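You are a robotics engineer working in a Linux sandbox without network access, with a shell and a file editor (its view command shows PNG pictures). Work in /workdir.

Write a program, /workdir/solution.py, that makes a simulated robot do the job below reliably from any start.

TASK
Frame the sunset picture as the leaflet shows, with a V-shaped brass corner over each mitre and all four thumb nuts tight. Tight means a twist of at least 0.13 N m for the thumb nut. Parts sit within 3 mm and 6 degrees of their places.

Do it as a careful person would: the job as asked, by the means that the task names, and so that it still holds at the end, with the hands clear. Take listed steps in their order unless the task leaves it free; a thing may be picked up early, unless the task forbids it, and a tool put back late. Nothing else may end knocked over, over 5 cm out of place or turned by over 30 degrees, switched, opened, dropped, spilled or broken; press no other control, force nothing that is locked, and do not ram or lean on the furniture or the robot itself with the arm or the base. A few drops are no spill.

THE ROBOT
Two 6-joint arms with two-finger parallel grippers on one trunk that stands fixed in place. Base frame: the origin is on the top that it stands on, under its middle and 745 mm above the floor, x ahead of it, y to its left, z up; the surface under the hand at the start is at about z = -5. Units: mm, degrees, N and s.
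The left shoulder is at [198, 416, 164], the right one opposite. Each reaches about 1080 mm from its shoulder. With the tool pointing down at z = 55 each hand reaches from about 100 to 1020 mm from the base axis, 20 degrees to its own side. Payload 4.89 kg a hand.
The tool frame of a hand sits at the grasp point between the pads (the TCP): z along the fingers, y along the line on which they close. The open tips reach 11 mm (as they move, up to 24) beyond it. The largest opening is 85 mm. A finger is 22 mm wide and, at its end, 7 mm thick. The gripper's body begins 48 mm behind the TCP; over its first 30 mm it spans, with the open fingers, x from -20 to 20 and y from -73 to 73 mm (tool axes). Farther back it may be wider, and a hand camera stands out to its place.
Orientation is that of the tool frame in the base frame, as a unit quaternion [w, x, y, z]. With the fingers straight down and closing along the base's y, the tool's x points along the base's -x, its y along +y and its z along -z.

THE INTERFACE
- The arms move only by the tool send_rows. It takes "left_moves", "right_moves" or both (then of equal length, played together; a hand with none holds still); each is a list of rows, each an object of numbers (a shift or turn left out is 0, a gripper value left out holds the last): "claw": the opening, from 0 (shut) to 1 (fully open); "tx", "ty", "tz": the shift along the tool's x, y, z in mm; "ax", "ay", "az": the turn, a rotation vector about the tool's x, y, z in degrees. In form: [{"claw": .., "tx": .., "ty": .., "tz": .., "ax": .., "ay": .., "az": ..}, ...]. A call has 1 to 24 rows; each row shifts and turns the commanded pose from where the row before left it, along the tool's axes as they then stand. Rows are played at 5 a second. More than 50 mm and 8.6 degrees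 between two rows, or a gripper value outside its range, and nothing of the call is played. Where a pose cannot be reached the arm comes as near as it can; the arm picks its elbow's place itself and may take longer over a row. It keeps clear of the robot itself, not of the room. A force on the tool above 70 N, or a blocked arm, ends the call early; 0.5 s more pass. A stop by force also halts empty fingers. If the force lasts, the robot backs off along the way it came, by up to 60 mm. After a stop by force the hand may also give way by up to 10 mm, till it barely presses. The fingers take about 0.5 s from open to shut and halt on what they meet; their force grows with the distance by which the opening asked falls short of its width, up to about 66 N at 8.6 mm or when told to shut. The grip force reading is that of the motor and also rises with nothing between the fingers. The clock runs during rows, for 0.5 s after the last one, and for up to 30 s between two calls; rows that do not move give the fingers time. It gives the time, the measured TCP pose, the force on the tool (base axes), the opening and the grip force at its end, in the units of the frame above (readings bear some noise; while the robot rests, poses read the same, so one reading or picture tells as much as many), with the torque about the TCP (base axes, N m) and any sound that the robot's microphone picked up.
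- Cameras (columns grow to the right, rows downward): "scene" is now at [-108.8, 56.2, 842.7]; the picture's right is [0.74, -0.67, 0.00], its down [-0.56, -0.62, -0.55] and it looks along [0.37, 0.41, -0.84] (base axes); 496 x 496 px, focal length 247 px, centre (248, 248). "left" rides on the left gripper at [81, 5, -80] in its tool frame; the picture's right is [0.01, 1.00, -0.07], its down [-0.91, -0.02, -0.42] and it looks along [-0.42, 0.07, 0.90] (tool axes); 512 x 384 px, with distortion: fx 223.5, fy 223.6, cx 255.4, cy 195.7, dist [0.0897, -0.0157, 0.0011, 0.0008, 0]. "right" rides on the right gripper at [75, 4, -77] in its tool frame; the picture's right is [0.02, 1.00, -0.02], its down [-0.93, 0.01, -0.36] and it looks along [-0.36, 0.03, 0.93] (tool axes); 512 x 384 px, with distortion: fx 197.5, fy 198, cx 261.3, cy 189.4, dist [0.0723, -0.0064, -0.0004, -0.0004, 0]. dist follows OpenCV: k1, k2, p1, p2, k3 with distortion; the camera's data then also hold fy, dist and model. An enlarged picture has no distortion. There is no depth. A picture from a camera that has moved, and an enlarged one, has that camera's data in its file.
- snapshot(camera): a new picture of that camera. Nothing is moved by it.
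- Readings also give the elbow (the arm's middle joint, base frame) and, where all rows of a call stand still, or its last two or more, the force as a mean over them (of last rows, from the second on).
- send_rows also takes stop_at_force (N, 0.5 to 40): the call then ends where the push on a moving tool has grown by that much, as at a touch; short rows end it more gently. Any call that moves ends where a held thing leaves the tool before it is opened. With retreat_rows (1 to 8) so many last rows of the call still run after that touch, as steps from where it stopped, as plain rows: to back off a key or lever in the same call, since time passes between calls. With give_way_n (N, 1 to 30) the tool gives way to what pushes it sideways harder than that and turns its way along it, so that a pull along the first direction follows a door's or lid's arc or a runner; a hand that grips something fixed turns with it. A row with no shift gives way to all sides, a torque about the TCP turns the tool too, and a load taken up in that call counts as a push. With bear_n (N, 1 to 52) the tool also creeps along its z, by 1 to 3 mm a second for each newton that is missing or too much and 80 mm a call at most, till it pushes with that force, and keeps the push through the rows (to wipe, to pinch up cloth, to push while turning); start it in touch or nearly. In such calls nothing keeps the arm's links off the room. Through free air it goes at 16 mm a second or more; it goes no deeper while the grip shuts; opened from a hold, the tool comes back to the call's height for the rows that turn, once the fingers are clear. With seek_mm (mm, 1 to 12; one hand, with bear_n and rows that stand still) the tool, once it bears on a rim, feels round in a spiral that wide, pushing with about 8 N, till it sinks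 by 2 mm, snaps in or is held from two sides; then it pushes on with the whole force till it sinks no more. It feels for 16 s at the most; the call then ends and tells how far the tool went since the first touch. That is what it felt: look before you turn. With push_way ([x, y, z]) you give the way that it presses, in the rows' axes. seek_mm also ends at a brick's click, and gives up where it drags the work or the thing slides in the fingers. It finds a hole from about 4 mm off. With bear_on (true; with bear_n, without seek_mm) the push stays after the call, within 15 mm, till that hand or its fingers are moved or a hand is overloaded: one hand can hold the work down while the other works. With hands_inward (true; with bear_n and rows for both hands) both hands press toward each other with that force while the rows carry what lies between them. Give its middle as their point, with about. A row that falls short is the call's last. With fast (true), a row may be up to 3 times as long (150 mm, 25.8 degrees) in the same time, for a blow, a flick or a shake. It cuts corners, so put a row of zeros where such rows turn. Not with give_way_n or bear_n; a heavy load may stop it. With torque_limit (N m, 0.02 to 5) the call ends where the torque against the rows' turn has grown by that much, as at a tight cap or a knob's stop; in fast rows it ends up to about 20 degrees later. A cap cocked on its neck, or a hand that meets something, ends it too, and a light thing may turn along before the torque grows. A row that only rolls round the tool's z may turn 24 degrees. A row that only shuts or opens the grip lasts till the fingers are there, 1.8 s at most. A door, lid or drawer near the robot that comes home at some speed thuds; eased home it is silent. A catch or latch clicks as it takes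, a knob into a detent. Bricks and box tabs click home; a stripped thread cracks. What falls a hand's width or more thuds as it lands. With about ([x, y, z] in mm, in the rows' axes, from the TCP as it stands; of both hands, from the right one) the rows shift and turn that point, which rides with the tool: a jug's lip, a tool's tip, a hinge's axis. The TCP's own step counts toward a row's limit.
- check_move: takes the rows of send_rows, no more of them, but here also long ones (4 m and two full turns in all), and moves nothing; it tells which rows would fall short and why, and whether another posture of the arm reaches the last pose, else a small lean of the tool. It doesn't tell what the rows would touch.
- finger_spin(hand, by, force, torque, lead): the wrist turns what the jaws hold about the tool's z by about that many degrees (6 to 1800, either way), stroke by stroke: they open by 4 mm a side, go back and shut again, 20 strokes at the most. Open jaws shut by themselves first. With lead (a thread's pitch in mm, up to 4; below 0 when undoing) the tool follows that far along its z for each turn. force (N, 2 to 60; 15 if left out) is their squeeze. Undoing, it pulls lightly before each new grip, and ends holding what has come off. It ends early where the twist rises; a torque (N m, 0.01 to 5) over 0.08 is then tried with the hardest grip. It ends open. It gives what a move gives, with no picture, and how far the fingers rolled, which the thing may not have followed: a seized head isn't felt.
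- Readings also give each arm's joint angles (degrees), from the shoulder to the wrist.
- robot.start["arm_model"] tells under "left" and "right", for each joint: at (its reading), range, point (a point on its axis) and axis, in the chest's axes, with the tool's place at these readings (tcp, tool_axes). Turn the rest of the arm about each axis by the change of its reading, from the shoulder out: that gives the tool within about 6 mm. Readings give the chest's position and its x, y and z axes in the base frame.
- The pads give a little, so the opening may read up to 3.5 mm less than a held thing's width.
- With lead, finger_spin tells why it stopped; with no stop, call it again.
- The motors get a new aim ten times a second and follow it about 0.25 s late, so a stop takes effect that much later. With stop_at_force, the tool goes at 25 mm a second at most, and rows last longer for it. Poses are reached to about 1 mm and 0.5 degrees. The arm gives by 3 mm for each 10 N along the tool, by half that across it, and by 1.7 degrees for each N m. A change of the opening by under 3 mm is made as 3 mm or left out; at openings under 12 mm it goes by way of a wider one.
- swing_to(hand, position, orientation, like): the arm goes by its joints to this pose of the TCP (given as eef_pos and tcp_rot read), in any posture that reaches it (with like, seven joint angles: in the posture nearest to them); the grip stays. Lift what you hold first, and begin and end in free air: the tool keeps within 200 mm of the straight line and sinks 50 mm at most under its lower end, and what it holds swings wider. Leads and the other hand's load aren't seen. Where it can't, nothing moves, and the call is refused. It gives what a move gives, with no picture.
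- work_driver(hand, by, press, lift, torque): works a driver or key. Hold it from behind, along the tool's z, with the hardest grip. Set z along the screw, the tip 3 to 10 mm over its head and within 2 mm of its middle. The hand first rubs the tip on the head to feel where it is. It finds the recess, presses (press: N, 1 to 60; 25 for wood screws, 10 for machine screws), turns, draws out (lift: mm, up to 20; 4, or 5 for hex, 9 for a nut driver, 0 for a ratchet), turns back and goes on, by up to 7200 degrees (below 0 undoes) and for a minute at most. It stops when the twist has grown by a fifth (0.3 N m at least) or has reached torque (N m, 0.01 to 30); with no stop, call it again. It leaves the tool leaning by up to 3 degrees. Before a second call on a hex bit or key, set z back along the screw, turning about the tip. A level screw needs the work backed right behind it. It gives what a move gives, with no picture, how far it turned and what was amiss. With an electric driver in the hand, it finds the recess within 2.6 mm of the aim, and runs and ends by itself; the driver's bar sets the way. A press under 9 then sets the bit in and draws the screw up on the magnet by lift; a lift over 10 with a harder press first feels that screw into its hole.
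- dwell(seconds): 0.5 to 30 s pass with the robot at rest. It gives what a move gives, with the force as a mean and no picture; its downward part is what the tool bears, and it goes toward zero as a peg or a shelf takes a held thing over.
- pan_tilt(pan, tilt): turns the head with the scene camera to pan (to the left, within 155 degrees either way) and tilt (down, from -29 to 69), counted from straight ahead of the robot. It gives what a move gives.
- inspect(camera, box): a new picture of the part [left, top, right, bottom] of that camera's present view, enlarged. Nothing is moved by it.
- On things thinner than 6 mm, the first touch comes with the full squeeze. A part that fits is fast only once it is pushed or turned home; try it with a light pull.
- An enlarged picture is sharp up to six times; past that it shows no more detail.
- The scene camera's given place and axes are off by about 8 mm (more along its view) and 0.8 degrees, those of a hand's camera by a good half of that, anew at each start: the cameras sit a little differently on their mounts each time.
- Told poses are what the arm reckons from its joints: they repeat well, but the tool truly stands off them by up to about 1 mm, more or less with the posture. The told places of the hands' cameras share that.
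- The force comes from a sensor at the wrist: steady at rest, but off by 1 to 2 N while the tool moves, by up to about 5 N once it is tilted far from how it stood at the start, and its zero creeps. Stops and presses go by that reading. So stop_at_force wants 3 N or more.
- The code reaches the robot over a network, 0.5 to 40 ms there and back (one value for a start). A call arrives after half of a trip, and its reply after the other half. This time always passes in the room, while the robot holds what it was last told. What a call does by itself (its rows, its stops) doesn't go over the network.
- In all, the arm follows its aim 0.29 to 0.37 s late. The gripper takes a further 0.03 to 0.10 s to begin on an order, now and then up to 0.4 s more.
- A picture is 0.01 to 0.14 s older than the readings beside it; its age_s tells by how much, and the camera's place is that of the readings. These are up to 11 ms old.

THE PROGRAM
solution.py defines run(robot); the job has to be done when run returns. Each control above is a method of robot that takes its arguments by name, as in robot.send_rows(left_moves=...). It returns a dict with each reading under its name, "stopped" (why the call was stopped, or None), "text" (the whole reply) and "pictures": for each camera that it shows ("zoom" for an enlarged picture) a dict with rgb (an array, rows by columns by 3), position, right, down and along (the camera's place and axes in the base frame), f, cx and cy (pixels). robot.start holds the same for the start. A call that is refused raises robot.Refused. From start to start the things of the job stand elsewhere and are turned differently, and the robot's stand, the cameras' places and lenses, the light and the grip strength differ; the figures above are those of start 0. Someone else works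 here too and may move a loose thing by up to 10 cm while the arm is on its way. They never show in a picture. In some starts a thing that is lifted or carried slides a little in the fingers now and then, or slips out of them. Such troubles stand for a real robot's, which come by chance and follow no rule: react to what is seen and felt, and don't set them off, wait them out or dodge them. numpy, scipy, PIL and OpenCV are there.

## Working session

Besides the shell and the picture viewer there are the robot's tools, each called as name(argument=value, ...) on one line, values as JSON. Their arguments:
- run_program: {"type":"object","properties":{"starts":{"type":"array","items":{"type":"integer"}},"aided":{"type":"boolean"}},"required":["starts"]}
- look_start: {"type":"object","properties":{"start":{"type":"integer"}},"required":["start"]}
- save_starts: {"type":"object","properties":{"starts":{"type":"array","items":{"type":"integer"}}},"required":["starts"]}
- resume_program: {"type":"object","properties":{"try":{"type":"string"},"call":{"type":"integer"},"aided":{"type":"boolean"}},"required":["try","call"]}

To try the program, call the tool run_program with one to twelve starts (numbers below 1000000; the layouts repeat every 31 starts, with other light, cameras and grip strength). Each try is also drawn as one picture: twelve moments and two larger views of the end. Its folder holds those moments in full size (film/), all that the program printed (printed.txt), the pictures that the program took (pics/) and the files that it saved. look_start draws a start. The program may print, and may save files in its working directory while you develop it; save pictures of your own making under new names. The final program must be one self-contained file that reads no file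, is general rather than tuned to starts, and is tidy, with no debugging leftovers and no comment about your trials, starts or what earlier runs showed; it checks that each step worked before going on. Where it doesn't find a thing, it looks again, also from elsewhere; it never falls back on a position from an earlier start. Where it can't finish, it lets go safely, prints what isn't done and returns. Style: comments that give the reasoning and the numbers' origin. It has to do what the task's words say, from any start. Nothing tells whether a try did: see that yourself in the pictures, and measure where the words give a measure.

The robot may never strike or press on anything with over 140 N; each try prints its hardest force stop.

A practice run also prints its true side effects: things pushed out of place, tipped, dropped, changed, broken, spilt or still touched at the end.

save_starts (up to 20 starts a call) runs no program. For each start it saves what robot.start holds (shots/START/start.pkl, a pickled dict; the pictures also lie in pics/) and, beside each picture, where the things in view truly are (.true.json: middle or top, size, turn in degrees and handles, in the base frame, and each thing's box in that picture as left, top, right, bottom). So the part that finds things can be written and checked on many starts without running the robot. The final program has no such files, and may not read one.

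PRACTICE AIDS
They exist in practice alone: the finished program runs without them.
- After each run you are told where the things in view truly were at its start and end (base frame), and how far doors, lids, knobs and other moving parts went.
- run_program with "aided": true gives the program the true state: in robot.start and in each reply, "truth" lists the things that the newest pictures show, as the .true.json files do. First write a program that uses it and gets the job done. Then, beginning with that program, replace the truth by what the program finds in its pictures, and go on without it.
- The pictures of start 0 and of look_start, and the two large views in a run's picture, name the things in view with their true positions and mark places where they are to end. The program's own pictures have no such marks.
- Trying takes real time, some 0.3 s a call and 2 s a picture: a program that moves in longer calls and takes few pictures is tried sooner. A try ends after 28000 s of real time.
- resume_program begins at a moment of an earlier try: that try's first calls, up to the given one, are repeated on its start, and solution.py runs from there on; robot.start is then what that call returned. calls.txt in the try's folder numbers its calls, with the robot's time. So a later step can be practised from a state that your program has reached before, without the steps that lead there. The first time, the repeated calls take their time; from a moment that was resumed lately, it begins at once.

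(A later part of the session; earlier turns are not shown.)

```bash
cd /workdir && cat src/h_sheets.py src/l_sheetfall.py src/z_main.py
```

```text
# ---------------------------------------------------------------------------------------------------------------------
# Taking up, pressing home and letting go

BULGE = 105.0  # an arm's base overhangs what lies closer to its axis than this, so that has to be drawn out first


def nearest_spoke(cell, points):
    """The shortest of the level ways from a base's axis to one of these points."""
    return min(((point - arm.chain.base)[:2] for point in points for arm in (cell.left, cell.right)), key=np.linalg.norm)


def take_up(cell, arm, part, width, pose):
    """Shuts the fingers on a part at this pose and lifts it. The pads give by up to 3.5 mm; empty ones shut to 1 mm."""
    def holds():
        return max(1.2, width - 3.5) < arm.opening < width + 2.5

    arm.grip(0)
    log('grip', part.kind, arm.opening, width)
    if not holds():
        if part.kind == 'corner' and 2 < arm.opening < 6:  # they have stood it on edge, so they lay it over again
            arm.grip(13)
            arm.lower(shift(z=22) @ arm.aim @ shift(y=25), force=5)
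        raise Trouble(f'the fingers missed the {part.kind}')
    arm.held, arm.hold, arm.source = part, inverse(pose) @ arm.aim, pose
    cell.parts.remove(part)
    spoke = nearest_spoke(cell, apply(pose, part.hull()))
    if np.linalg.norm(spoke) < BULGE:
        arm.rise(7)
        arm.line(shift(*BULGE * unit(spoke) - spoke, 3) @ arm.aim, 6)
    arm.rise(40)
    if not holds():
        raise Trouble(f'the {part.kind} slipped from the fingers')


def ease_home(arm, height, force):
    """Wiggles in growing circles until the tool gets under this height."""
    for radius in (0.4, 1.2, 2.2, 3.2):
        arm.wiggle(radius, force)
        log('wiggle', radius, arm.pose[2, 3] - height + 1.8, arm.force)
        if arm.pose[2, 3] < height:
            break


def note_seated(cell, part, seat):
    part.seat, part.pose = seat, cell.panel.pose @ seat
    cell.parts.append(part)


def fingertips(cell, places, yaws=(0, 90, 180, 270)):
    """An arm, and its shut tool's poses with the tips' lowest edge at these places; no poses if they are out of reach.
    The tool takes the nearest of the turns that leaves the arm room, and leans from or toward the base if need be."""
    options = itertools.product((0, 15, -15, 30, -30), cell.arms)
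    for lean, arm in sorted(options, key=lambda option: abs(option[0]) + 20 * (option[1] is not cell.working)):
        heading = turn('z', cell.heading(arm, places[0][:3, 3]))
        tilt, runs = heading @ turn('y', lean) @ inverse(heading), []
        for yaw in yaws:
            tool = tilt @ lying(0, 0, tip_reach(0), yaw_of(places[0]) + yaw) @ DOWN
            runs.append([shift(*place[:3, 3] + [0, 0, np.abs(tool[2, :2]) @ TIPS]) @ tool for place in places])
        for tools in sorted(runs, key=lambda tools: apart(tools[0], arm.aim)[1]):
            if cell.ease(arm, [*tools, shift(z=50) @ tools[0]]) > 3:
                cell.change_to(arm)
                return arm, tools
    return cell.working, []


def feel(cell, place, depth=6.0):
    """How much higher than this place the shut fingers touch something; not a number if it is out of reach."""
    arm, tools = fingertips(cell, [place])
    if not tools:
        return np.nan
    cell.travel(arm, shift(z=38) @ tools[0], opening=0)
    arm.lower(shift(z=-depth) @ tools[0], force=3)
    height = arm.pose[2, 3] - tools[0][2, 3]
    log('touch', height, round(tilt_of(tools[0])))
    arm.rise(40)
    return height


def check_sheet(cell, part, places):
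    """Feels that a sheet lies flat between the pins. If it doesn't, it has to be taken up again."""
    heights = np.array([feel(cell, part.pose @ shift(*place, THICKNESS[part.kind] * part.scale)) for place in places])
    part.done = not any(np.abs(heights) > 2)
    if not part.done:
        part.seat = None
        cell.astray.add(part.kind)
        raise Trouble(f'the {part.kind} does not lie flat on the panel')


def let_go(cell, arm):
    """Puts what the hand still holds back where it was taken, or else straight down, and lifts the hand clear.
    What has slipped out is noted as lying under the hand, to be looked for from there."""
    arm.play([arm.aim] * 2)
    part = arm.held
    if part and arm.reading('grip_force') > 5 and arm.opening > 1.2:
        try:
            cell.travel(arm, shift(z=42) @ arm.source @ arm.hold)
        except NoWay:
            print('There is no way back, so the part is set down here.')
        arm.lower(cell.raised(arm, shift(z=-500) @ arm.aim, -3))
    elif part:
        cell.astray.add(part.kind)
    if part:
        centre = apply(arm.pose, arm.load.mean(0))
        arm.held, part.pose = None, arm.source
        if part.kind not in THICKNESS:
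            part.pose = lying(*part.pose[:3, 3], yaw_of(arm.pose @ inverse(arm.hold)))
        if part.kind not in UPRIGHT:
            part.pose = shift(*(centre - part.centre)[:2]) @ part.pose
        elif np.linalg.norm((centre - cell.slot)[:2]) > 60:  # any nearer, it may be back in its slot
            part.pose = lying(*centre[:2], cell.table, 0)
        cell.parts.insert(0, part)
    if arm.lowered:
        arm.grip(min(85, arm.opening + 10))
        arm.rise(50)


# ---------------------------------------------------------------------------------------------------------------------
# Picture and pane. They stand upright and can only be held by their top edge, but the gripper is too thick to lay them
# flat. So the foot is set down against the far pins, and the sheet is let down leaning on the lower finger.

SLANT = 55.0  # degrees from the level; the wrist then stays well over the table
BITE = 18.0  # of the fingers over the top edge
OVERHANG = 58.0  # of the sheet's end toward the camera, which stands 75 to 81 out and so sees the foot's corner


def edge_grip(part, end, overhang=OVERHANG):
    """The tool's pose on a sheet's top (+y) edge, near its +x or -x end."""
    a, b = np.array(SHEET) * part.scale
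    thickness = THICKNESS[part.kind] * part.scale
    return (shift(end * (a - overhang), b - BITE + tip_reach(thickness), thickness / 2)
            @ turn('x', 90) @ turn('z', 90 - 90 * end))


def turned_over(part):
    return part.pose @ shift(z=THICKNESS[part.kind] * part.scale) @ turn('y', 180)


def tipped(part, place, angle, gap):
    """A sheet's pose when it is tipped up about its -y edge, that edge being `gap` short of its place."""
    b = SHEET[1] * part.scale
    return place @ shift(y=gap - b) @ turn('x', angle) @ shift(y=b)


def shows_print(cell, picture, part):
    """Above zero if the sunset faces the camera: the warmth scatters by 0.25 or more over it, by 0.05 over its back."""
    inside = ground_grid(part.pose, np.arange(-70, 71, 5.0), np.arange(-45, 46, 5.0))
    values, seen = sample(picture, tones_of(cell, picture), inside)
    return seen.mean() * (values[seen, 1].std() - 0.13) if seen.any() else 0


def look_at_picture(cell, arm):
    """Finds the upright picture anew from either side, and which side is printed."""
    if not cell.loose('picture'):
        take_stock(cell, survey(cell))
    part = cell.loose('picture')[0]
    top, yaw, pictures = apply(part.pose, [0, SHEET[1], 0]), yaw_of(part.pose), []
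    for side in (-1, 1):
        yaws = sorted(yaw + np.array([0, 180]), key=lambda each: -np.cos(np.radians(each - yaw_of(arm.aim @ DOWN))))
        pictures += cell.view(arm, top + side * 85 * part.pose[:3, 2], 210,
                              directions_of([*yaws, yaw + 90 * side, yaw - 90 * side], (10, -10, 30, -30)))
    found = picture_candidates(cell, pictures, top)
    if not found or found[0][0] < 0.3 * trust(cell, 'picture', found[0][1]):
        raise cell.forget(part, 'is not where it seemed to be')
    log('picture', P(found[0][1]), found[0][0])
    note_picture(cell, found[0][1])
    part, printed, wood = cell.loose('picture')[0], 0, 0
    rack_top = part.pose @ shift(y=(RACK[2] - SLOT_FLOOR - SHEET[1]) * cell.scale) @ turn('x', 90)
    for picture in pictures:
        aside = apply(inverse(part.pose), picture.place)[2]
        printed += aside * shows_print(cell, picture, part)
        beside = ground_grid(rack_top, np.arange(-35, 36, 5.0), np.sign(aside) * np.arange(29, 56, 2.0))
        values, seen = sample(picture, likeness(tones_of(cell, picture), TONES['pine'][0]), beside)
        wood += np.sign(aside) * np.mean(seen * (values - 0.4))  # the rack goes on only toward its second slot
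    log('printed', printed, 'wood', wood)
    if abs(wood) > 0.3:
        cell.parts.remove(cell.loose('pane')[int(wood < 0)])
    if printed < 0:
        part.pose = turned_over(part)
    return part


def look_at_pane(cell):
    """The pane is found by the rack, which shows through it: it stands in the slot in which the picture did not."""
    s = cell.scale
    pictures = cell.view(cell.left, np.r_[cell.slot[:2], cell.table], 360)
    found = [(mark, pose) for mark, pose in candidates(cell, pictures, 'rack', cell.slot)
             if np.linalg.norm(pose[:2, 3] - cell.slot[:2]) < 90]
    if not found or found[0][0] < 0.08:
        raise Trouble('the rack is not in sight')
    log('rack', P(found[0][1]), found[0][0])
    slots = [found[0][1] @ shift(0, (side * SLOT_GAP + THICKNESS['pane']) / 2 * s, (SLOT_FLOOR + SHEET[1]) * s) @ turn('x', 90)
             for side in (-1, 1)]
    part = Part('pane', max(slots, key=lambda pose: np.linalg.norm(pose[:3, 3] - cell.slot)), s)
    cell.parts = [other for other in cell.parts if other.kind != 'pane'] + [part]
    cell.choose_parking()
    return part


def tipping_way(part, place, bar):
    """A carried sheet's poses from upright to its slant. Upright, its foot is over the near or the far bar of the mount,
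    or over the bare panel there, so that it shows against a plain ground."""
    first = (SHEET[1] + bar * (SHEET[1] - BAR['mount'] / 2) + THICKNESS[part.kind] / 2) * part.scale
    return [shift(z=45) @ tipped(part, place, angle, gap) for angle, gap in np.linspace((90, first), (SLANT, 28), 7)]


def plan_sheet(cell, part, holds):
    """One of the ways to hold a sheet, the way round in which to lay it, and the bar over which to bring it. A hold is
    its ease and cost, the arm, the sheet's pose with the side that goes up, the end, and the tool's offset from there."""
    plans = []
    for hold, seat, bar in itertools.product(holds, seats_of(part.kind, part.scale)[0], (-1, 1)):
        taking, cost, arm, _, end, offset = hold[:6]
        grip, place = edge_grip(part, end) @ offset, cell.panel.pose @ seat
        laying = [each @ grip for each in (*tipping_way(part, place, bar)[::2], tipped(part, place, SLANT, 3))]
        laying.append(shift(*(apply(place, [0, SHEET[1] * part.scale, 0]) - apply(laying[-1], [0, 0, 24]))) @ laying[-1])
        laying = [shift(*-35 * end * place[:3, 0]) @ laying[0], *laying, laying[-1] @ shift(z=-50)]
        eases = taking, cell.ease(arm, laying) if taking > 0 else 0
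        if min(eases) > 0:
            plans.append((min(*eases, 15) + 0.01 * sum(eases) - cost - bar, hold[2:], seat, bar))
    log('plans', [(round(plan[0]), plan[1][2], plan[1][4:], plan[3]) for plan in best_first(plans)[:3]], len(plans))
    if not plans:
        raise Trouble(f'the {part.kind} cannot be brought to the panel')
    return best_first(plans)[cell.attempt // 2 % len(plans)][1:]


def take_from_rack(cell, arm, kind):
    part = look_at_picture(cell, arm) if kind == 'picture' else look_at_pane(cell)
    sides, holds = [part.pose] + [turned_over(part)] * (kind == 'pane'), []
    # A lean toward the sheet's end keeps the shoulder off a rack close by, or brings a far one within reach.
    for pose, end, lean in itertools.product(sides, (1, -1), (0, 15, 25)):
        ease = cell.ease(arm, [shift(z=BITE + 25) @ pose @ edge_grip(part, end) @ turn('y', -lean)])
        holds.append((ease, lean / 3, arm, pose, end, turn('y', -lean)))
    (_, part.pose, end, offset), seat, bar = plan_sheet(cell, part, holds)
    tool = part.pose @ edge_grip(part, end) @ offset
    cell.travel(arm, shift(z=BITE + 25) @ tool, opening=30)
    if arm.lower(tool, force=5, step=5):
        raise Trouble(f'the fingers met something over the {kind}')
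    take_up(cell, arm, part, THICKNESS[kind] * part.scale, part.pose)
    return end, offset, seat, bar


def foot_depth(part):
    """From the TCP to the foot of a held sheet."""
    return tip_reach(THICKNESS[part.kind]) - BITE + 2 * SHEET[1] * part.scale


def foot_corner(picture, tool, part):
    """How far from the tool's axis the held sheet's foot ends, or None if that doesn't show.

    The camera sees the sheet edge-on, as a wedge whose tip is this corner; the background there has to be plain."""
    xs, ys = OVERHANG + np.arange(-26, 22, 0.25), np.arange(-3, 3.1, 0.25)
    strips = cv2.blur(picture.colours(picture.project(ground_grid(tool @ shift(z=foot_depth(part)), xs, ys))[0]), (1, 9))[4:-4]
    DEBUG.append(strips)
    slope = 4 * np.linalg.norm(gaussian_filter1d(strips, 2, axis=1, order=1), axis=2).max(0)  # grey levels a mm
    least = max(12, 0.42 * slope[xs > OVERHANG - 6].max())  # nearer the hand, its shadow may cross the wedge
    peaks = np.flatnonzero((slope == maximum_filter(slope, 9)) & (slope > least))
    log('peaks', xs[peaks], slope[peaks], np.median(slope), slope.max())
    return xs[peaks[-1]] if len(peaks) else None


def finger_under(part, place, tool, opening, angle, gap, bite):
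    """This slanted tool, shifted so that a tipped sheet's top edge rests on its lower pad, `bite` from the tip."""
    pose = inverse(place) @ tool
    edge = apply(tipped(part, np.eye(4), angle, gap), [0, SHEET[1] * part.scale, 0])
    way, normal = unit(pose[:3, 2] * [0, 1, 1]), pose[:3, 1] * np.sign(pose[2, 1])
    pose[1:3, 3] = (edge + (bite - tip_reach(opening)) * way + opening / 2 * normal)[1:]
    return place @ pose


def let_down(arm, part, place):
    """Opens the fingers and lowers the leaning sheet on the lower one, which then draws out from under it."""
    length, thickness = 2 * SHEET[1] * part.scale, THICKNESS[part.kind] * part.scale
    opening = 38.0  # the upper finger then clears the sheet when it lies flat
    tool_at = functools.partial(finger_under, part, place, arm.aim, opening)
    arm.held = None
    arm.play([arm.aim] * 3, opening)
    first = SLANT - np.degrees((opening - thickness) / 2 / length)
    # On the way down the finger pushes the foot up to the far pins; the near edge passes the pins' tips at 10 degrees.
    steps = [*np.linspace((first, thickness, BITE - 2), (22, thickness, 12), 7)[1:], (22, 0, 12), (22, -3, 12), (21, -3, 12),
             (18, -2, 11), (15, -1, 10), (13, 0, 9), (11, 0, 8), (9, 0, 7), (7, 0, 6)]
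    arm.play([tool_at(*step) for step in steps])
    arm.lower(tool_at(2, 0, 5), force=3)
    arm.play([shift(*(out * place[:3, 1] + [0, 0, 1])) @ arm.aim for out in range(0, 11, 2)])
    arm.line(arm.aim @ shift(z=-50))


def stand_on_panel(cell, arm, part, end, offset, seat, bar):
    """Measures the panel and the held sheet, and sets that on its foot at a slant. False if the panel has been moved."""
    s = part.scale
    cell.travel(arm, tipping_way(part, cell.panel.pose @ seat, bar)[0] @ shift(x=-35 * end) @ arm.hold)
    picture = cell.look(arm)
    if not measure_panel(cell, [picture], cell.panel.pose, (4, 2.5, 1.5)):
        return False
    corner = apply(arm.pose @ inverse(arm.hold), [end * SHEET[0] * s, -SHEET[1] * s, 0])
    overhang = foot_corner(cell.enlarge(arm, picture, corner, 25), arm.pose @ inverse(offset), part) or OVERHANG
    # The sheet was taken to within 1 mm. If its foot is farther out, its weight has swung it in the fingers.
    swing = max(0, overhang - OVERHANG - 1)
    arm.hold = edge_grip(part, end, overhang - swing) @ turn('y', -np.degrees(swing / foot_depth(part))) @ offset
    place = cell.panel.pose @ seat
    standing = tipped(part, place, SLANT, THICKNESS[part.kind] * s * np.sin(np.radians(SLANT)) + 1)
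    arm.play([pose @ arm.hold for pose in tipping_way(part, place, bar)[1:]])
    arm.settle(standing @ shift(y=45) @ arm.hold)
    touched = arm.lower(standing @ shift(y=-12) @ arm.hold, force=3)
    short = (inverse(standing) @ arm.pose @ inverse(arm.hold))[1, 3]
    log('foot short', short)
    if not touched or short > BITE:  # it cannot have slid farther than that
        arm.line(standing @ shift(y=45) @ arm.hold)
    return touched and short <= BITE


def lay_sheet(cell, kind):
    if not cell.seated(kind):
        cell.change_to(cell.left)  # the rack stands at the kit's left end
        fallen = find_fallen_sheet(cell, kind) if kind in cell.astray or cell.attempt > 1 else None
        end, offset, seat, bar = scoop_up(cell, fallen) if fallen else take_from_rack(cell, cell.left, kind)
        arm, part = cell.working, cell.working.held
        for _ in range(3):
            if stand_on_panel(cell, arm, part, end, offset, seat, bar):
                break
            find_panel_again(cell, arm)
        else:
            raise Trouble(f'the foot of the {kind} does not get to its place')
        let_down(arm, part, cell.panel.pose @ seat)
        note_seated(cell, part, seat)
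    cell.choose_parking()
    check_sheet(cell, cell.seated(kind)[0], [(0, 30), (0, -30)])


# ---------------------------------------------------------------------------------------------------------------------
# A picture or pane that has fallen, or rides on the pins, has an edge in the air. The lower finger goes under that and
# tips the sheet up till both fingers can shut on it.

def find_fallen_sheet(cell, kind):
    """The sheet as it lies near where it was lost, or None if it may be standing in the rack."""
    last = (cell.loose(kind) or [Part(kind, shift(*cell.slot) @ turn('x', 90), cell.scale)])[0]
    part, pictures = Part(kind, lying(*last.centre[:2], cell.table, 50 * cell.attempt), cell.scale), []
    window = polygon(rectangle(*np.array(SHEET) - BAR['mount'])[::-1], THICKNESS['mount']).scaled(cell.scale)
    cell.astray.add(kind)
    for height, aside in ((400, (90, 0, 0)), (260, (0, 60, 0))):
        for side in (-1, 1):
            pictures += cell.view(cell.left, apply(part.pose, side * np.array(aside)), height)
        shown = [tint_of(cell, picture) for picture in pictures] if kind == 'pane' else pictures
        fits = [fit_pose(shown, part.outline, pose, [5] * 6, (8, 5, 3, 2), tolerance=1.2)
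                for _, pose in candidates(cell, shown, kind, part.centre)[:12]]
        # The mount is of the same size, but it has a window.
        marks = [(share - best_supported(shown, window, [pose])[0], pose) for pose, share in fits]
        mark, part.pose = best_first(marks + [(0.3, part.pose)])[0]
        log('fallen', kind, P(part.pose), mark)
    if mark < (0.45 if kind == 'pane' else 0.7):
        if last.stands:
            return None
        raise Trouble(f'the {kind} is not in sight')
    if kind == 'picture' and sum(shows_print(cell, picture, part) for picture in pictures) < 0:
        part.pose = turned_over(part)
    cell.parts = [other for other in cell.parts if other.kind != kind] + [part]
    return part


def scoop_up(cell, part):
    """Takes a lying sheet by a long edge. Returns the end, the tool's offset, the seat and the bar for laying it."""
    opening, thickness, holds = 50.0, THICKNESS[part.kind] * part.scale, []

    def tools_for(pose, end, slant):
        upper = pose if pose[2, 2] > 0 else turned_over(Part(part.kind, pose, part.scale))
        tool = tipped(part, upper, slant, 0) @ inverse(upper) @ pose @ edge_grip(part, end)
        return functools.partial(finger_under, part, upper, tool, opening)

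    sides = [side @ turn('z', yaw) for side in [part.pose] + [turned_over(part)] * (part.kind == 'pane') for yaw in (0, 180)]
    for arm, pose, end, slant in itertools.product(cell.arms, sides, (1, -1), (20, 30, 40, 50)):
        tool_at = tools_for(pose, end, slant)
        bites = list(itertools.takewhile(lambda bite: hand_room(cell, part, tool_at(0, 5, bite), opening) > 0, range(0, 19, 3)))
        if len(bites) > 2:  # the steeper the pad, the sooner the edge slides off it
            ease = cell.ease(arm, [tool_at(0, 5, BITE), tool_at(0, 5, -15), shift(z=40) @ tool_at(slant - 8, 0, BITE)])
            cost = (BITE - bites[-1]) / 2 + (90 - tilt_of(tool_at(0, 0, 0))) / 3
            holds.append((ease, cost, arm, pose, end, np.eye(4), slant))
    (arm, part.pose, end, _, slant), seat, bar = plan_sheet(cell, part, holds)
    tool_at = tools_for(part.pose, end, slant)
    cell.change_to(arm)
    cell.travel(arm, shift(z=40) @ tool_at(0, 5, -15), opening)
    arm.line(tool_at(0, 5, -15))
    arm.lower(tool_at(0, 5, BITE), force=3)
    bite = BITE - 1.5 + (inverse(tool_at(0, 5, BITE)) @ arm.pose)[2, 3]
    log('scoop', arm.name, end, slant, tilt_of(arm.pose), bite)
    if bite < 3:
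        raise Trouble(f'there is no room for a finger under the {part.kind}')
    # Shutting, the lower finger tips it by the last 9 degrees.
    arm.play([tool_at(0, gap, bite) for gap in (3, 0, -3)] + [tool_at(angle, -3, bite) for angle in range(0, slant - 8)])
    offset = shift(z=bite - BITE)
    take_up(cell, arm, part, thickness, arm.aim @ inverse(edge_grip(part, end) @ offset))
    return end, offset, seat, bar

# ---------------------------------------------------------------------------------------------------------------------
# The job

ATTEMPTS = 9
STEPS = [('finding the kit', get_ready), ('measuring the right camera', call_in_right),
         ('the picture', lay_sheet, 'picture'), ('finding the pane', look_at_pane),
         ('the spacer', put_card, 'spacer'), ('the window mount', put_card, 'mount'), ('the pane', lay_sheet, 'pane'),
         *[('a long rail', put_flat, 'long rail')] * 2, *[('a short rail', put_flat, 'short rail')] * 2,
         ('bringing the studs within reach', slide_frame),
         *[('a brass corner', put_flat, 'corner')] * 4, *[('a thumb nut', screw_on)] * 4]


def carry_out(cell, name, step, *arguments):
    """Tries a step until it works; after each failure the hand is emptied and lifted. True if it worked."""
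    for cell.attempt in range(ATTEMPTS):
        try:
            step(cell, *arguments)
            print(f'Done: {name}.')
            return True
        except Trouble as trouble:
            print(f'Trouble with {name}: {trouble}.')
        for _ in range(2):  # the part may slip while it is being put back
            try:
                let_go(cell, cell.working)
                break
            except Trouble as trouble:
                print(f'Trouble letting go: {trouble}.')
    return False


def run(robot):
    cell = Cell(robot)
    for index, step in enumerate(STEPS):
        if not carry_out(cell, *step):
            print('Not done: ' + ', '.join(name for name, *_ in STEPS[index:]) + '.')
            break
    carry_out(cell, 'taking the hands clear', lambda cell: cell.park(cell.working))
```

```bash
cd /workdir && cat src/c_camera.py src/f_find.py
```

```text
# ---------------------------------------------------------------------------------------------------------------------
# Pictures

def told_pose(data):
    u, _, vt = np.linalg.svd(np.array([data['right'], data['down'], data['along']], float).T)
    pose = shift(*data['position'])
    pose[:3, :3] = u @ vt
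    return pose


class Picture:
    """A picture with its camera. `hidden` lists convex bodies (corner points, base frame) that stand in the way."""

    def __init__(self, data, error=np.zeros(6), hidden=()):
        self.rgb = np.asarray(data['rgb'], np.float32)
        self.told = told_pose(data)
        self.pose = self.told @ motion(error)
        self.focal = np.array([data['f'], data.get('fy', data['f'])])
        self.centre = np.array([data['cx'], data['cy']]) - 0.5  # the told centre counts from the pixels' corners
        self.distortion = np.array(data.get('dist', np.zeros(5)), float)
        self.size = np.array(self.rgb.shape[1::-1])
        self.hidden = list(hidden)

    @property
    def place(self):
        return self.pose[:3, 3]

    def clear(self):
        return self.open_view(margin=1).astype(np.float32)

    def grain(self):
        """Which way the edges run: a vector at twice the angle of their normal, of length 1 where one is clear."""
        gy, gx = np.gradient(np.log(cv2.GaussianBlur(self.rgb, (0, 0), 0.8) + 20), axis=(0, 1))
        field = np.dstack([(gx * gx - gy * gy).sum(2), (2 * gx * gy).sum(2)])
        return cv2.GaussianBlur(field / ((gx * gx + gy * gy).sum(2) + 0.02 ** 2)[..., None], (0, 0), 1.2)

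    def project(self, points, pose=None):
        """Pixel places and depths of points. What lies behind or far beside the camera lands outside the picture."""
        local = apply(inverse(self.pose if pose is None else pose), points)
        depth = local[..., 2]
        x, y = local[..., 0] / np.maximum(depth, 1e-3), local[..., 1] / np.maximum(depth, 1e-3)
        r2 = np.minimum(x * x + y * y, 3.0)  # the lens formula folds back far outside the picture
        k1, k2, p1, p2, k3 = self.distortion
        gain = 1 + r2 * (k1 + r2 * (k2 + r2 * k3))
        xy = np.stack([x * gain + 2 * p1 * np.clip(x * y, -3, 3) + p2 * (r2 + 2 * np.minimum(x * x, 3)),
                       y * gain + 2 * p2 * np.clip(x * y, -3, 3) + p1 * (r2 + 2 * np.minimum(y * y, 3))], -1)
        return np.clip(xy * self.focal + self.centre, -2e4, 2e4), depth

    def colours(self, pixels, image=None):
        pixels = pixels.astype(np.float32)
        return cv2.remap(self.rgb if image is None else image, pixels[..., 0], pixels[..., 1], cv2.INTER_LINEAR,
                         borderMode=cv2.BORDER_REPLICATE)

    def open_view(self, more=(), margin=3):
        """A mask of the pixels that no known body covers."""
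        mask = np.ones(self.rgb.shape[:2], np.uint8)
        for body in [*self.hidden, *more]:
            pairs = np.array(list(itertools.combinations(body, 2)))
            points = (pairs[:, :1] + np.linspace(0, 1, 7)[:, None] * (pairs[:, 1:] - pairs[:, :1])).reshape(-1, 3)
            pixels, depth = self.project(points)
            if (depth > 5).sum() > 2:
                cv2.fillConvexPoly(mask, cv2.convexHull(np.round(pixels[depth > 5]).astype(np.int32)), 0)
        return cv2.erode(mask, np.ones((2 * margin + 1,) * 2, np.uint8), borderValue=0)


def gripper_bodies(tool, opening):
    """The fingers and their links as boxes, a little larger than they show in the hand's own pictures."""
    half, tip = opening / 2, tip_reach(opening)
    bodies = [box_corners((-40, -45, -140), (40, 45, -62))]
    for side in (-1, 1):
        bodies.append(box_corners((-12.5, side * (half - 1), tip - 42), (12.5, side * (half + 15), tip + 1)))
        bodies.append(np.r_[box_corners((-21, side * (half - 1), tip - 52), (21, side * (half + 34), tip - 32)),
                            box_corners((-21, side * 5, -80), (21, side * 76, -62))])
    return [apply(tool, body) for body in bodies]


# ---------------------------------------------------------------------------------------------------------------------
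# Fitting a part's outline to the edges in pictures

class Outline:
    """Points on a part's edges, each with the edge's direction, the way out of the face, and the wall below it."""

    def __init__(self, points=(), along=(), outward=(), wall=None):
        self.points, self.along, self.outward = (np.reshape(a, (-1, 3)).astype(float) for a in (points, along, outward))
        self.wall = np.zeros_like(self.points) + (0 if wall is None else wall)

    def columns(self):
        return self.points, self.along, self.outward, self.wall

    def __add__(self, other):
        return Outline(*(np.r_[a, b] for a, b in zip(self.columns(), other.columns())))

    def __getitem__(self, which):
        return Outline(*(column[which] for column in self.columns()))

    def moved(self, pose):
        return Outline(apply(pose, self.points), *(column @ pose[:3, :3].T for column in self.columns()[1:]))

    def solid(self):
        """With the walls' lower edges too: where a wall shows, that edge is the one against the background."""
        walled = self[self.wall.any(1)]
        return self + Outline(walled.points + walled.wall, walled.along, walled.outward, -walled.wall)

    def scaled(self, scale, swell=0.0):
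        return Outline(self.points * scale + swell * self.outward, self.along, self.outward, self.wall * scale)


def polygon(corners, z=0.0, wall=0.0, spacing=3.0):
    """The outline of a face that lies to the left of the way round these corners; they are left out themselves."""
    outline = Outline()
    for a, b in zip(corners, [*corners[1:], corners[0]]):
        a, b = np.r_[a, z], np.r_[b, z]
        length, along = np.linalg.norm(b - a), unit(b - a)
        steps = np.linspace(2, length - 2, max(6, int(length / spacing)))[:, None]
        outline += Outline(a + steps * along, [along] * len(steps), [[along[1], -along[0], 0]] * len(steps), [0, 0, -wall])
    return outline


def rectangle(a, b):
    return [(-a, -b), (a, -b), (a, b), (-a, b)]


def circle(x, y, z, radius, hole=False, count=16, wall=0.0):
    angles = np.arange(count) * 2 * np.pi / count
    radial = np.c_[np.cos(angles), np.sin(angles), np.zeros(count)]
    return Outline([x, y, z] + radius * radial, np.cross([0, 0, 1], radial), -radial if hole else radial, [0, 0, -wall])


def find_edges(picture, outline, reach, mask):
    """Looks across the outline, `reach` mm to either side, for the first clear change from the face's own colour.

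    Returns which points are in view, which of them found an edge, the edges' pixel places and their normals."""
    pixels, depth = picture.project(outline.points)
    along = unit(picture.project(outline.points + 0.3 * outline.along)[0] - pixels)
    normal = along[:, ::-1] * [1, -1]
    normal *= np.sign(np.sum(normal * (picture.project(outline.points + 0.3 * outline.outward)[0] - pixels), 1))[:, None]
    span = np.clip(reach * picture.focal[0] / np.maximum(depth, 20), 2, 40)
    # Where the wall below an edge shows, its two borders blur into one or are taken for each other: leave those out.
    wall = np.sum(normal * (picture.project(outline.points + outline.wall)[0] - pixels), 1)
    seen = (depth > 20) & (wall < 0.7)
    for side in (-1, 0, 1):
        at = np.clip(np.round(pixels + side * (np.minimum(span, 6) + 1)[:, None] * normal), 0, picture.size - 1).astype(int)
        seen &= mask[at[:, 1], at[:, 0]] > 0
    found = np.zeros(len(pixels), bool)
    if not seen.any():
        return seen, found, pixels, normal
    widest = np.ceil(span[seen].max()) + 3
    steps = np.arange(-widest, widest + 0.1, 0.5)
    limit = span[seen, None]
    across = pixels[seen, None] + np.clip(steps, -limit - 3, limit + 3)[..., None] * normal[seen, None]
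    profile = sum(picture.colours(across + k * along[seen, None]) for k in (-1.5, -0.5, 0.5, 1.5)) / 4
    profile = gaussian_filter1d(profile, 1.5, axis=1)
    slope = 2 * np.linalg.norm(np.gradient(profile, axis=1), axis=2)
    # A peak of the slope counts for less the more the colour has already changed 3 pixels before it.
    strayed = np.maximum.accumulate(np.linalg.norm(profile - profile[:, :1], axis=2), axis=1)
    strayed = np.pad(strayed, ((0, 0), (6, 0)))[:, :-6]
    score = slope * np.exp(-strayed / 25) * (slope == maximum_filter(slope, (1, 3))) * (np.abs(steps) <= limit)
    best, each = np.clip(score.argmax(1), 1, len(steps) - 2), np.arange(len(score))
    before, peak, after = (slope[each, best + k] for k in (-1, 0, 1))
    fraction = np.clip(0.5 * (before - after) / np.minimum(before - 2 * peak + after, -1e-6), -1, 1)
    found[seen] = score[each, best] > 2.5  # grey levels a pixel; the grain stays below that
    pixels[seen] += (steps[best] + 0.5 * fraction)[:, None] * normal[seen]
    return seen, found, pixels, normal


def fit_edges(pictures, outline_at, start, spread, reaches, camera_at=None, hidden=(), tolerance=0.7):
    """Finds the numbers for which outline_at(numbers) lies on the pictures' edges.

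    `spread` says how far each number is expected to be from `start`. The search narrows through `reaches` (mm).
    Returns the numbers, and the share of the points in view that lie on an edge."""
    start, spread = np.array(start, float), np.array(spread, float)
    numbers, masks = start.copy(), [picture.open_view(hidden) for picture in pictures]

    def misses(numbers):
        points, result = outline_at(numbers).points, []
        for picture, (_, found, pixels, normal) in zip(pictures, edges):
            at, depth = picture.project(points[found], camera_at and camera_at(picture, numbers))
            result.append(np.sum((at - pixels[found]) * normal[found], 1) * depth / picture.focal[0])
        return np.concatenate(result)

    for reach in reaches:
        if camera_at:
            for picture in pictures:
                picture.pose = camera_at(picture, numbers)
        edges = [find_edges(picture, outline_at(numbers), reach, mask) for picture, mask in zip(pictures, masks)]
        # Neighbouring points err together, so a picture counts as 25 measurements however many points it has.
        weight = min(1, 25 * len(pictures) / (1 + sum(found.sum() for _, found, *_ in edges)))

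        def residuals(numbers):
            miss = misses(numbers) * 5 / reach
            return np.r_[np.sign(miss) * np.sqrt(weight * np.log1p(miss * miss)), (numbers - start) / spread]

        numbers = least_squares(residuals, numbers, x_scale=spread, max_nfev=12).x
    in_view = sum(int(seen.sum()) for seen, *_ in edges)
    return numbers, np.sum(np.abs(misses(numbers)) < tolerance) / max(in_view, 20)


def fit_pose(pictures, outline, pose, spread, reaches=(4, 2, 1), frame=None, hidden=(), tolerance=0.7):
    """Refines a part's pose by shifts and turns in `frame` (its own, if none is given), each within about `spread`.

    Blur makes bright parts look a little larger and dark ones smaller; a seventh number takes that up."""
    frame = pose if frame is None else frame
    within = inverse(frame) @ pose

    def outline_at(numbers):
        return outline.scaled(1, numbers[6]).moved(frame @ motion(numbers[:6]) @ within)

    numbers, share = fit_edges(pictures, outline_at, np.zeros(7), [*spread, 0.05], reaches, None, hidden, tolerance)
    return frame @ motion(numbers[:6]) @ within, share


# ---------------------------------------------------------------------------------------------------------------------
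# Finding things. Pictures are laid on a level plane at the height of a thing's top, and its shape is slid over that.

def best_first(items):
    return sorted(items, key=lambda item: -item[0])


def sample(picture, image, points):
    """An image's values at points (a two-dimensional array of them), and where these are in view."""
    pixels, depth = picture.project(points)
    seen = (pixels >= 0).all(-1) & (pixels <= picture.size - 1).all(-1) & (depth > 20)
    return picture.colours(pixels, image), seen & (picture.colours(pixels, picture.clear) > 0)


def ground_grid(frame, xs, ys):
    """Points of a grid in a frame's x-y plane: rows go along y, columns along x."""
    return apply(frame, np.stack([*np.meshgrid(xs, ys), np.zeros((len(ys), len(xs)))], -1))


class Map:
    """Per-picture images merged on a level grid. Near and steep views count most; what no picture shows is zero.

    With `around` (mm) each value is taken against its surroundings and kept within 1, so that faint shapes count too."""

    def __init__(self, pictures, images, frame, half, step, around=None):
        self.frame, self.step = frame, step
        self.xs, self.ys = (np.arange(-h, h + 0.1, step) for h in half)
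        self.points = ground_grid(frame, self.xs, self.ys)
        total = weights = np.zeros(self.points.shape[:2])
        for picture, image in zip(pictures, images):
            values, seen = sample(picture, image, self.points)
            if around:
                mean, share = (cv2.GaussianBlur(np.float32(a), (0, 0), around / step) for a in (values * seen, seen))
                values = np.clip(values - mean / np.maximum(share, 1e-3), -1, 1)
            ray = picture.place - self.points
            weight = seen * (1000 * ray[..., 2] / np.sum(ray * ray, -1)) ** 4
            total, weights = total + weight * values, weights + weight
        self.seen = weights > 0
        self.values = np.float32(total / np.maximum(weights, 1e-12))

    def at(self, points):
        cells = np.float32((apply(inverse(self.frame), points)[None, :, :2] - [self.xs[0], self.ys[0]]) / self.step)
        return cv2.remap(self.values, cells[..., 0], cells[..., 1], cv2.INTER_LINEAR)[0]

    def slide(self, plus, minus, yaws, least):
        """(score, pose) of the best places for a pattern: the mean under its `plus` less that under its `minus` points."""
        size = int(np.linalg.norm(np.r_[plus, minus][:, :2], axis=1).max() / self.step) + 2
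        best, turns = np.full(self.values.shape, -np.inf, np.float32), np.zeros(self.values.shape)
        for yaw in yaws:
            kernel = np.zeros((2 * size + 1,) * 2, np.float32)
            for points, sign in ((plus, 1), (minus, -1)):
                columns, rows = (np.round(apply(turn('z', yaw), points)[:, :2] / self.step).astype(int) + size).T
                np.add.at(kernel, (rows, columns), sign / max(len(points), 1))
            scores = cv2.filter2D(self.values, -1, kernel, borderType=cv2.BORDER_CONSTANT)
            turns[scores > best] = yaw
            best = np.maximum(best, scores)
        rows, columns = np.nonzero((best == maximum_filter(best, 1 + 2 * int(8 / self.step))) & (best > least))
        return best_first((float(best[row, column]), self.frame @ lying(self.xs[column], self.ys[row], 0, turns[row, column]))
                          for row, column in zip(rows, columns))


def best_supported(pictures, outline, poses):
    """(support, pose) for the one of these poses at which the pictures' edges run best along an outline; 1 is perfect.
< truncated lines 278-282 >
    total = weights = np.zeros(points.shape[:2])
    for picture in pictures:
        grain, seen = sample(picture, picture.grain, points)
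        step = picture.project(ahead)[0] - picture.project(points)[0]
        (x, y), weight = np.moveaxis(unit(step), -1, 0), seen * np.sum(step * step, -1)
        total, weights = total + weight * (grain[..., 0] * (y * y - x * x) - 2 * grain[..., 1] * x * y), weights + weight
    support = total / (weights + 0.005)
    facing = [outline.outward @ way > 0.7 for way in np.r_[np.eye(3), -np.eye(3)]]
    groups = [support[:, group].mean(1) for group in facing if group.any()]
    marks = (2 * np.mean(groups, 0) + np.min(groups, 0)) / 3
    return max(marks.max(), 0), poses[marks.argmax()]


def climb(pictures, outline, pose, steps, count):
    """(support, pose) after searching along each of these steps (shifts and turns) in turn, `count` times either way."""
    for step in steps:
        support, pose = best_supported(pictures, outline, [pose @ motion(k * step) for k in range(-count, count + 1)])
    return support, pose


# The leaflet tells where the wall is and which way the kit is laid out.

def leaflet_places(cell, pictures):
    """(mark, pose) of what may be the leaflet: its foot is a step from mat to white paper, with drawings behind it."""
    lights = [cv2.blur(np.log(picture.rgb.min(2) + 10), (2, 2)) for picture in pictures]  # white is bright in all colours
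    along = np.arange(-190, 191, 5.0)
    foot = np.c_[0 * along, along, 0 * along]
    beyond = np.r_[foot[:12] - [0, 100, 0], foot[-12:] + [0, 100, 0]]  # the mat's own edge would go on there
    places = []
    for picture, light in zip(pictures, lights):
        ground = Map([picture], [light], shift(650, 250, cell.table), (450, 900), 5)
        seen = cv2.erode(np.uint8(ground.seen), np.ones((5, 5)))
        ground.values = seen * np.clip((np.roll(ground.values, -1, 1) - np.roll(ground.values, 1, 1)) / 0.2, -1, 1)
        places += ground.slide(foot, np.r_[beyond, foot - [25, 0, 0]], np.arange(-50, 51, 2.0), 0.25)[:12]
    # The bottom row shows the finished frame twice, dark on white, 104 mm to either side of the middle.
    board = ground_grid(np.eye(4), np.arange(-27.5, 85, 5.0), np.arange(-300, 301, 5.0))
    up, aside = board[..., 0], board[..., 1]
    board = np.where(up[..., None] > 0, apply(turn('y', -LEAFLET_SLOPE), board), board)
    drawn = (np.abs(np.abs(aside) - 104) < 45) & (np.abs(up - 45) < 28)
    pattern = np.where(up < 0, 0.5, 1.0 - drawn)
    marks = []
    for _, pose in places:
        samples = [sample(picture, light, apply(pose, board)) for picture, light in zip(pictures, lights)]
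        for slip in range(-18, 19, 2):
            within, expected = np.roll(np.abs(aside) < 195, slip, 0), np.roll(pattern, slip, 0)
            agreement = area = 0
            for values, seen in samples:
                a, b = values[seen & within], expected[seen & within]
                if len(a) > 300 and b.std() > 0.2:
                    agreement += len(a) * np.mean((a - a.mean()) * (b - b.mean())) / (a.std() + 0.05) / b.std()
                    area += len(a)
            marks.append((agreement / max(area, within.sum()), pose @ shift(y=5.0 * slip)))
    return best_first(marks)


def fit_leaflet(pictures, pose):
    """The pose refined by the foot and the two sloping sides, half the width, and the share of the edges that show."""
    sides = polygon([(250, -210), (0, -210), (0, 210), (250, 210)], spacing=5)  # from outside: the print has edges too
    sides = sides[sides.points[:, 0] < 249].moved(turn('y', -LEAFLET_SLOPE))

    def outline_at(numbers):
        return sides.scaled(numbers[3]).moved(pose @ lying(*numbers[:2], 0, numbers[2]))

    numbers, share = fit_edges(pictures, outline_at, [0, 0, 0, 1], [15, 30, 3, 0.05], (40, 25, 14, 8, 4), tolerance=4)
    return pose @ lying(*numbers[:2], 0, numbers[2]), 210 * numbers[3], share


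# The parts are told by their colour against the mat's, because the white balance differs from picture to picture.

# A tone is lightness, warmth (red against blue) and green (against both), as logarithms. For each material: the ranges
# measured on it, widened, and the weights of the three by which it stands out from what it lies on.
TONES = {'board': (((-1.2, 0.5), (0.15, 0.9), (-0.14, 0.14)), (0, 14, 0)),
         'pine': (((-1.2, 0.6), (0.15, 1.5), (-0.14, 0.4)), (0, 14, 0)),
         'walnut': (((-1.3, 0.25), (0.1, 0.7), (-0.14, 0.02)), (0, 20, -20)),
         'brass': (((-1.2, 1.5), (0.5, 2.5), (0.09, 0.8)), (0, 0, 80)),
         'black': (((-1.6, -0.12), (-0.1, 0.2), (-0.08, 0.08)), (-16, 0, 0)),
         'cream': (((0.1, 1.0), (0.1, 0.4), (-0.05, 0.1)), (14, 0, 0)),
         'paper': (((0.15, 2.0), (-0.05, 0.45), (-0.08, 0.1)), (14, 0, 0)),
         'glass': (((0.25, 2.0), (-0.1, 0.1), (-0.1, 0.1)), (10, 0, 0))}  # in a picture of the tint alone
GLARE = ((0.4, 2.0), (0.0, 2.5), (0.0, 0.8))  # brass turns white where it mirrors a lamp
MAT = ((-0.5, 0.3), (-0.15, 0.1), (-0.05, 0.05))
KIT = (-230.0, 60.0, 380.0, 680.0)  # the area that is searched, from the leaflet's foot: its middle and half sizes
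# For each kind: its material, half the width of its face, the turns to try, and the height of its origin. Those that are
# easier to tell come first.
LOOKS = {'panel': ('board', 14, np.arange(0, 180, 3.0), PANEL[2]), 'rack': ('pine', 10, np.arange(0, 180, 4.0), 0),
         'mount': ('cream', 12, np.arange(0, 180, 3.0), 11), 'spacer': ('black', 6, np.arange(0, 180, 3.0), 11),
         'long rail': ('walnut', 13, np.arange(0, 360, 4.0), 0), 'short rail': ('walnut', 13, np.arange(0, 360, 4.0), 0),
         'corner': ('brass', 8, np.arange(0, 360, 8.0), 12), 'nut': ('brass', 7, np.arange(0, 180, 20.0), 0),
         'picture': ('paper', 8, np.arange(0, 180, 3.0), 0), 'pane': ('glass', 8, np.arange(0, 180, 3.0), 0)}


def tones_of(cell, picture):
    """Each pixel's tone less the mat's. The mat is the bluest of what lies before the leaflet and is not dark."""
    light = np.log(picture.rgb + 6)
    tones = np.dstack([light.mean(2), light[..., 0] - light[..., 2], light[..., 1] - (light[..., 0] + light[..., 2]) / 2])
    values, seen = sample(picture, tones, ground_grid(cell.leaflet, np.arange(-420, -20, 6.0), np.arange(-450, 600, 6.0)))
    values = values[seen] if seen.sum() > 100 else tones.reshape(-1, 3)
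    values = values[values[:, 0] >= np.percentile(values[:, 0], 70) - 0.6]
    return tones - np.median(values[values[:, 1] <= np.percentile(values[:, 1], 30)], axis=0)


def likeness(tones, ranges):
    """From 1 where a pixel's tone is within the ranges to 0 where it is well outside of them."""
    low, high = np.transpose(ranges)
    return np.float32(np.clip(1 - np.max(np.maximum(low - tones, tones - high) / [0.2, 0.1, 0.04], axis=2), 0, 1))


def brassiness(tones):
    return np.maximum(likeness(tones, TONES['brass'][0]), likeness(tones, GLARE))


def tint_of(cell, picture):
    """A grey picture of the pane's faint blue-green tint. Wood and card are green only in proportion to their warmth;
    the sunset is not, so it is masked."""
    tinted = copy.copy(picture)
    tint = cv2.GaussianBlur(np.float32(tones_of(cell, picture) @ [0, -1.25, 10]), (0, 0), 1)
    tinted.rgb = np.dstack([80 * np.exp(np.clip(tint, -0.5, 0.8))] * 3)
    window = np.r_[np.array(SHEET) - BAR['mount'], 0] * cell.scale
    tinted.hidden = [*picture.hidden, apply(cell.panel.pose, box_corners(-window, window + [0, 0, LEVEL['pane']]))]
    return tinted


def search_area(cell, height, near):
    if near is None:
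        frame, half = cell.leaflet @ shift(*KIT[:2]), KIT[2:]
    else:
        frame, half = shift(*near[:2]), (280, 280)  # a part's own size and the 100 mm that someone may move it by
    frame[2, 3] = cell.table + height
    return frame, half


def look_alikes(cell, kind):
    """The bodies of known things that could pass for a stray part of this kind. The panel's margins pass for rails."""
    materials = LOOKS[kind][0], 'pine'
    things = [other for other in cell.loose(*LOOKS.keys() - {kind}) + cell.seated(*LOOKS) if LOOKS[other.kind][0] in materials]
    things += [Part(name, cell.panel.pose @ seat @ shift(z=-8), cell.scale)
               for name in RAIL_HALF if kind in RAIL_HALF for seat, in seats_of(name, cell.scale)]
    return [body for thing in things for body in thing.bodies()]


def candidates(cell, pictures, kind, near=None):
    """(mark, pose) of the places whose shape, colour and edges fit this kind of part; the mark goes up to 1. A part that
    is astray may lie on the mat, on a rest or the panel, on the sheets, or on the pins or a rail."""
    material, width, yaws, under = LOOKS[kind]
    ranges, weights = TONES[material]
    tones = [tones_of(cell, picture) for picture in pictures]
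    marked = [np.float32(tone @ weights) for tone in tones]
    alike = [likeness(tone, ranges) for tone in tones]
    if material == 'brass':
        marked = [mark + 12 * np.maximum(tone[..., 0] - GLARE[0][0], 0) for mark, tone in zip(marked, tones)]
        alike = [brassiness(tone) for tone in tones]
    looks, rough = [(shape_of(kind)[0], under, np.eye(4))], []
    if kind in cell.astray:
        looks = list(itertools.product([shape_of(kind)[0], *fallen_outlines(kind)], (0, 12, 27, 38), [np.eye(4)]))
        if kind in THICKNESS and near is not None:  # a sheet may slope from the studs down to the mat
            looks += [(shape_of(kind)[0], 22, turn('z', way) @ turn('x', 12) @ turn('z', -way)) for way in range(0, 360, 45)]
        alike = [like * np.float32(0.15 + 0.85 * picture.open_view(look_alikes(cell, kind), 1))
                 for like, picture in zip(alike, pictures)]
    for outline, under, slope in looks:
        outline = outline.scaled(cell.scale)
        outline, edges = outline[outline.wall[:, 2] <= 0], outline[outline.wall[:, 2] < 0]
        top = edges.points[0, 2]
        frame, half = search_area(cell, under * cell.scale + top, near)
        shapes, colours = Map(pictures, marked, frame @ slope, half, 2, around=8), Map(pictures, alike, frame @ slope, half, 2)
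        inner = np.concatenate([edges.points - depth * edges.outward for depth in (3, 6)])
        outer = np.concatenate([edges.points + out * edges.outward for out in (3, 6)])
        face = edges.points - width * edges.outward
        places = []
        for score, pose in shapes.slide(inner, outer, yaws, 0.4)[:300]:
            score *= colours.at(apply(pose, face)).mean() * (cell.leaflet_distance(pose[:3, 3]) > 0) / 2
            if under > 20 and cell.panel.distance(apply(pose, face), axes=2).min() > 0:  # little else is so high
                score *= 0.6
            if kind in RAIL_HALF:  # where the wood goes on beyond an end, it is a piece of something longer
                beyond = np.array([(RAIL_HALF[kind] * cell.scale + x, 6, 0) for x in range(-6, 30, 4)])
                score *= 1 - 0.7 * max(colours.at(apply(pose, beyond * [end, 1, 1])).min() for end in (-1, 1))
            places.append((score, pose @ shift(z=-top), outline[::2]))
        rough += best_first(places)[:40]
    steps = np.diag([2, 1, 1, 1.5, 1.5, 0.7])[[4, 3, 5, 1, 0, 2, 4, 3, 1, 0] if kind in THICKNESS else [1, 5, 0, 1, 5, 0]]  # these may tip
    found = []
    for score, pose, outline in rough:
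        support, pose = climb(pictures, outline, pose, steps, 4)
        found.append((score * support * trust(cell, kind, pose), pose))
    return best_first(found)


def trust(cell, kind, pose):
    """Halved each time that a closer look did not bear this place out."""
    kinds, reach = (RAIL_HALF, 35) if kind in RAIL_HALF else ([kind], 20)
    return 0.5 ** sum(name in kinds and np.linalg.norm(place - pose[:2, 3]) < reach for name, place in cell.mistaken)


def detect(cell, pictures, kind, near=None):
    """(mark, part) of the loose parts of this kind that the pictures show, the likeliest first. Two things cannot lie in
    one place, so a rail counts as long or as short, whichever fits it better; only a stray part may lie on another."""
    rivals = RAIL_HALF if kind in RAIL_HALF.keys() - cell.astray else [kind]
    known, most = [cell.panel, *cell.loose(*itertools.takewhile(lambda name: name not in rivals, LOOKS))], 0.2
    if kind in cell.astray:
        known, most = cell.seated(kind), 0.5
    found = []
    marks = [(mark * (1 if name == kind or near is None else 0.75), pose, name)  # a close look expects its own kind
             for name in rivals for mark, pose in candidates(cell, pictures, name, near)]
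    for mark, pose, name in best_first(marks):
        if mark < 0.06:
            break
        part = Part(name, pose, cell.scale)
        face = apply(pose, part.outline.points - 5 * part.outline.outward)
        if all(np.mean(other.distance(face, axes=2) < 2) < most for other in known):
            known.append(part)
            found += [(mark, part)] * (name == kind)
            log('   seen', name, P(pose), mark) if len(found) < 6 and name == kind else None
    return found


def picture_candidates(cell, pictures, near=None):
    """(mark, pose) of what may be the upright picture: a block of wood as long as the rack, with a sheet's edges above.

    The sheet hides a different part of the rack in each picture, so these are searched one by one."""
    s = cell.scale
    frame, half = search_area(cell, RACK[2] * s, near)

    def strip(xs, ys):
        return np.array([(side * x, y, 0) for x in xs for y in ys for side in (-1, 1)]) * s

    wood = strip(range(2, 46, 4), (-4, 0, 4))
    bare = np.r_[strip(range(56, 80, 4), (-4, 0, 4)), strip(range(2, 46, 8), (-30,))]
    blocks = []
    for picture in pictures:
        warm = np.float32(np.clip(tones_of(cell, picture)[..., 1] / 0.3 - 0.5, 0, 1))
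        blocks += Map([picture], [warm], frame, half, 3).slide(wood, bare, range(0, 360, 5), 0.5)[:50]
    outline = polygon(rectangle(*SHEET), THICKNESS['picture'] / 2, spacing=8).scaled(s)
    outline = outline[outline.points[:, 1] > (25 - SHEET[1]) * s]
    upright = shift(z=(SLOT_FLOOR - RACK[2] + SHEET[1]) * s) @ turn('x', 90)
    slots = [lying(x, y, 0, yaw) @ upright for x in range(-16, 17, 8) for y in range(-10, 65, 4) for yaw in (-3, 0, 3)]
    found = []
    for score, block in blocks:
        if cell.leaflet_distance(block[:3, 3]) > 20:
            pose = best_supported(pictures, outline, [block @ slot for slot in slots])[1]
            support, pose = climb(pictures, outline, pose, np.diag([5, 0, 0.3, 0, 0.2, 0])[::2], 9)  # it may stand off the middle
            local = inverse(cell.leaflet) @ pose  # the panel's edge, or a bar of the mount's rest, can look much the same
            likely = box_distance(local[:3, 3], *RACK_ZONE) < 0 and abs(local[0, 0]) > 0.9
            found.append((score * support * trust(cell, 'picture', pose) * (1 if likely else 0.5), pose))
    return best_first(found)
```

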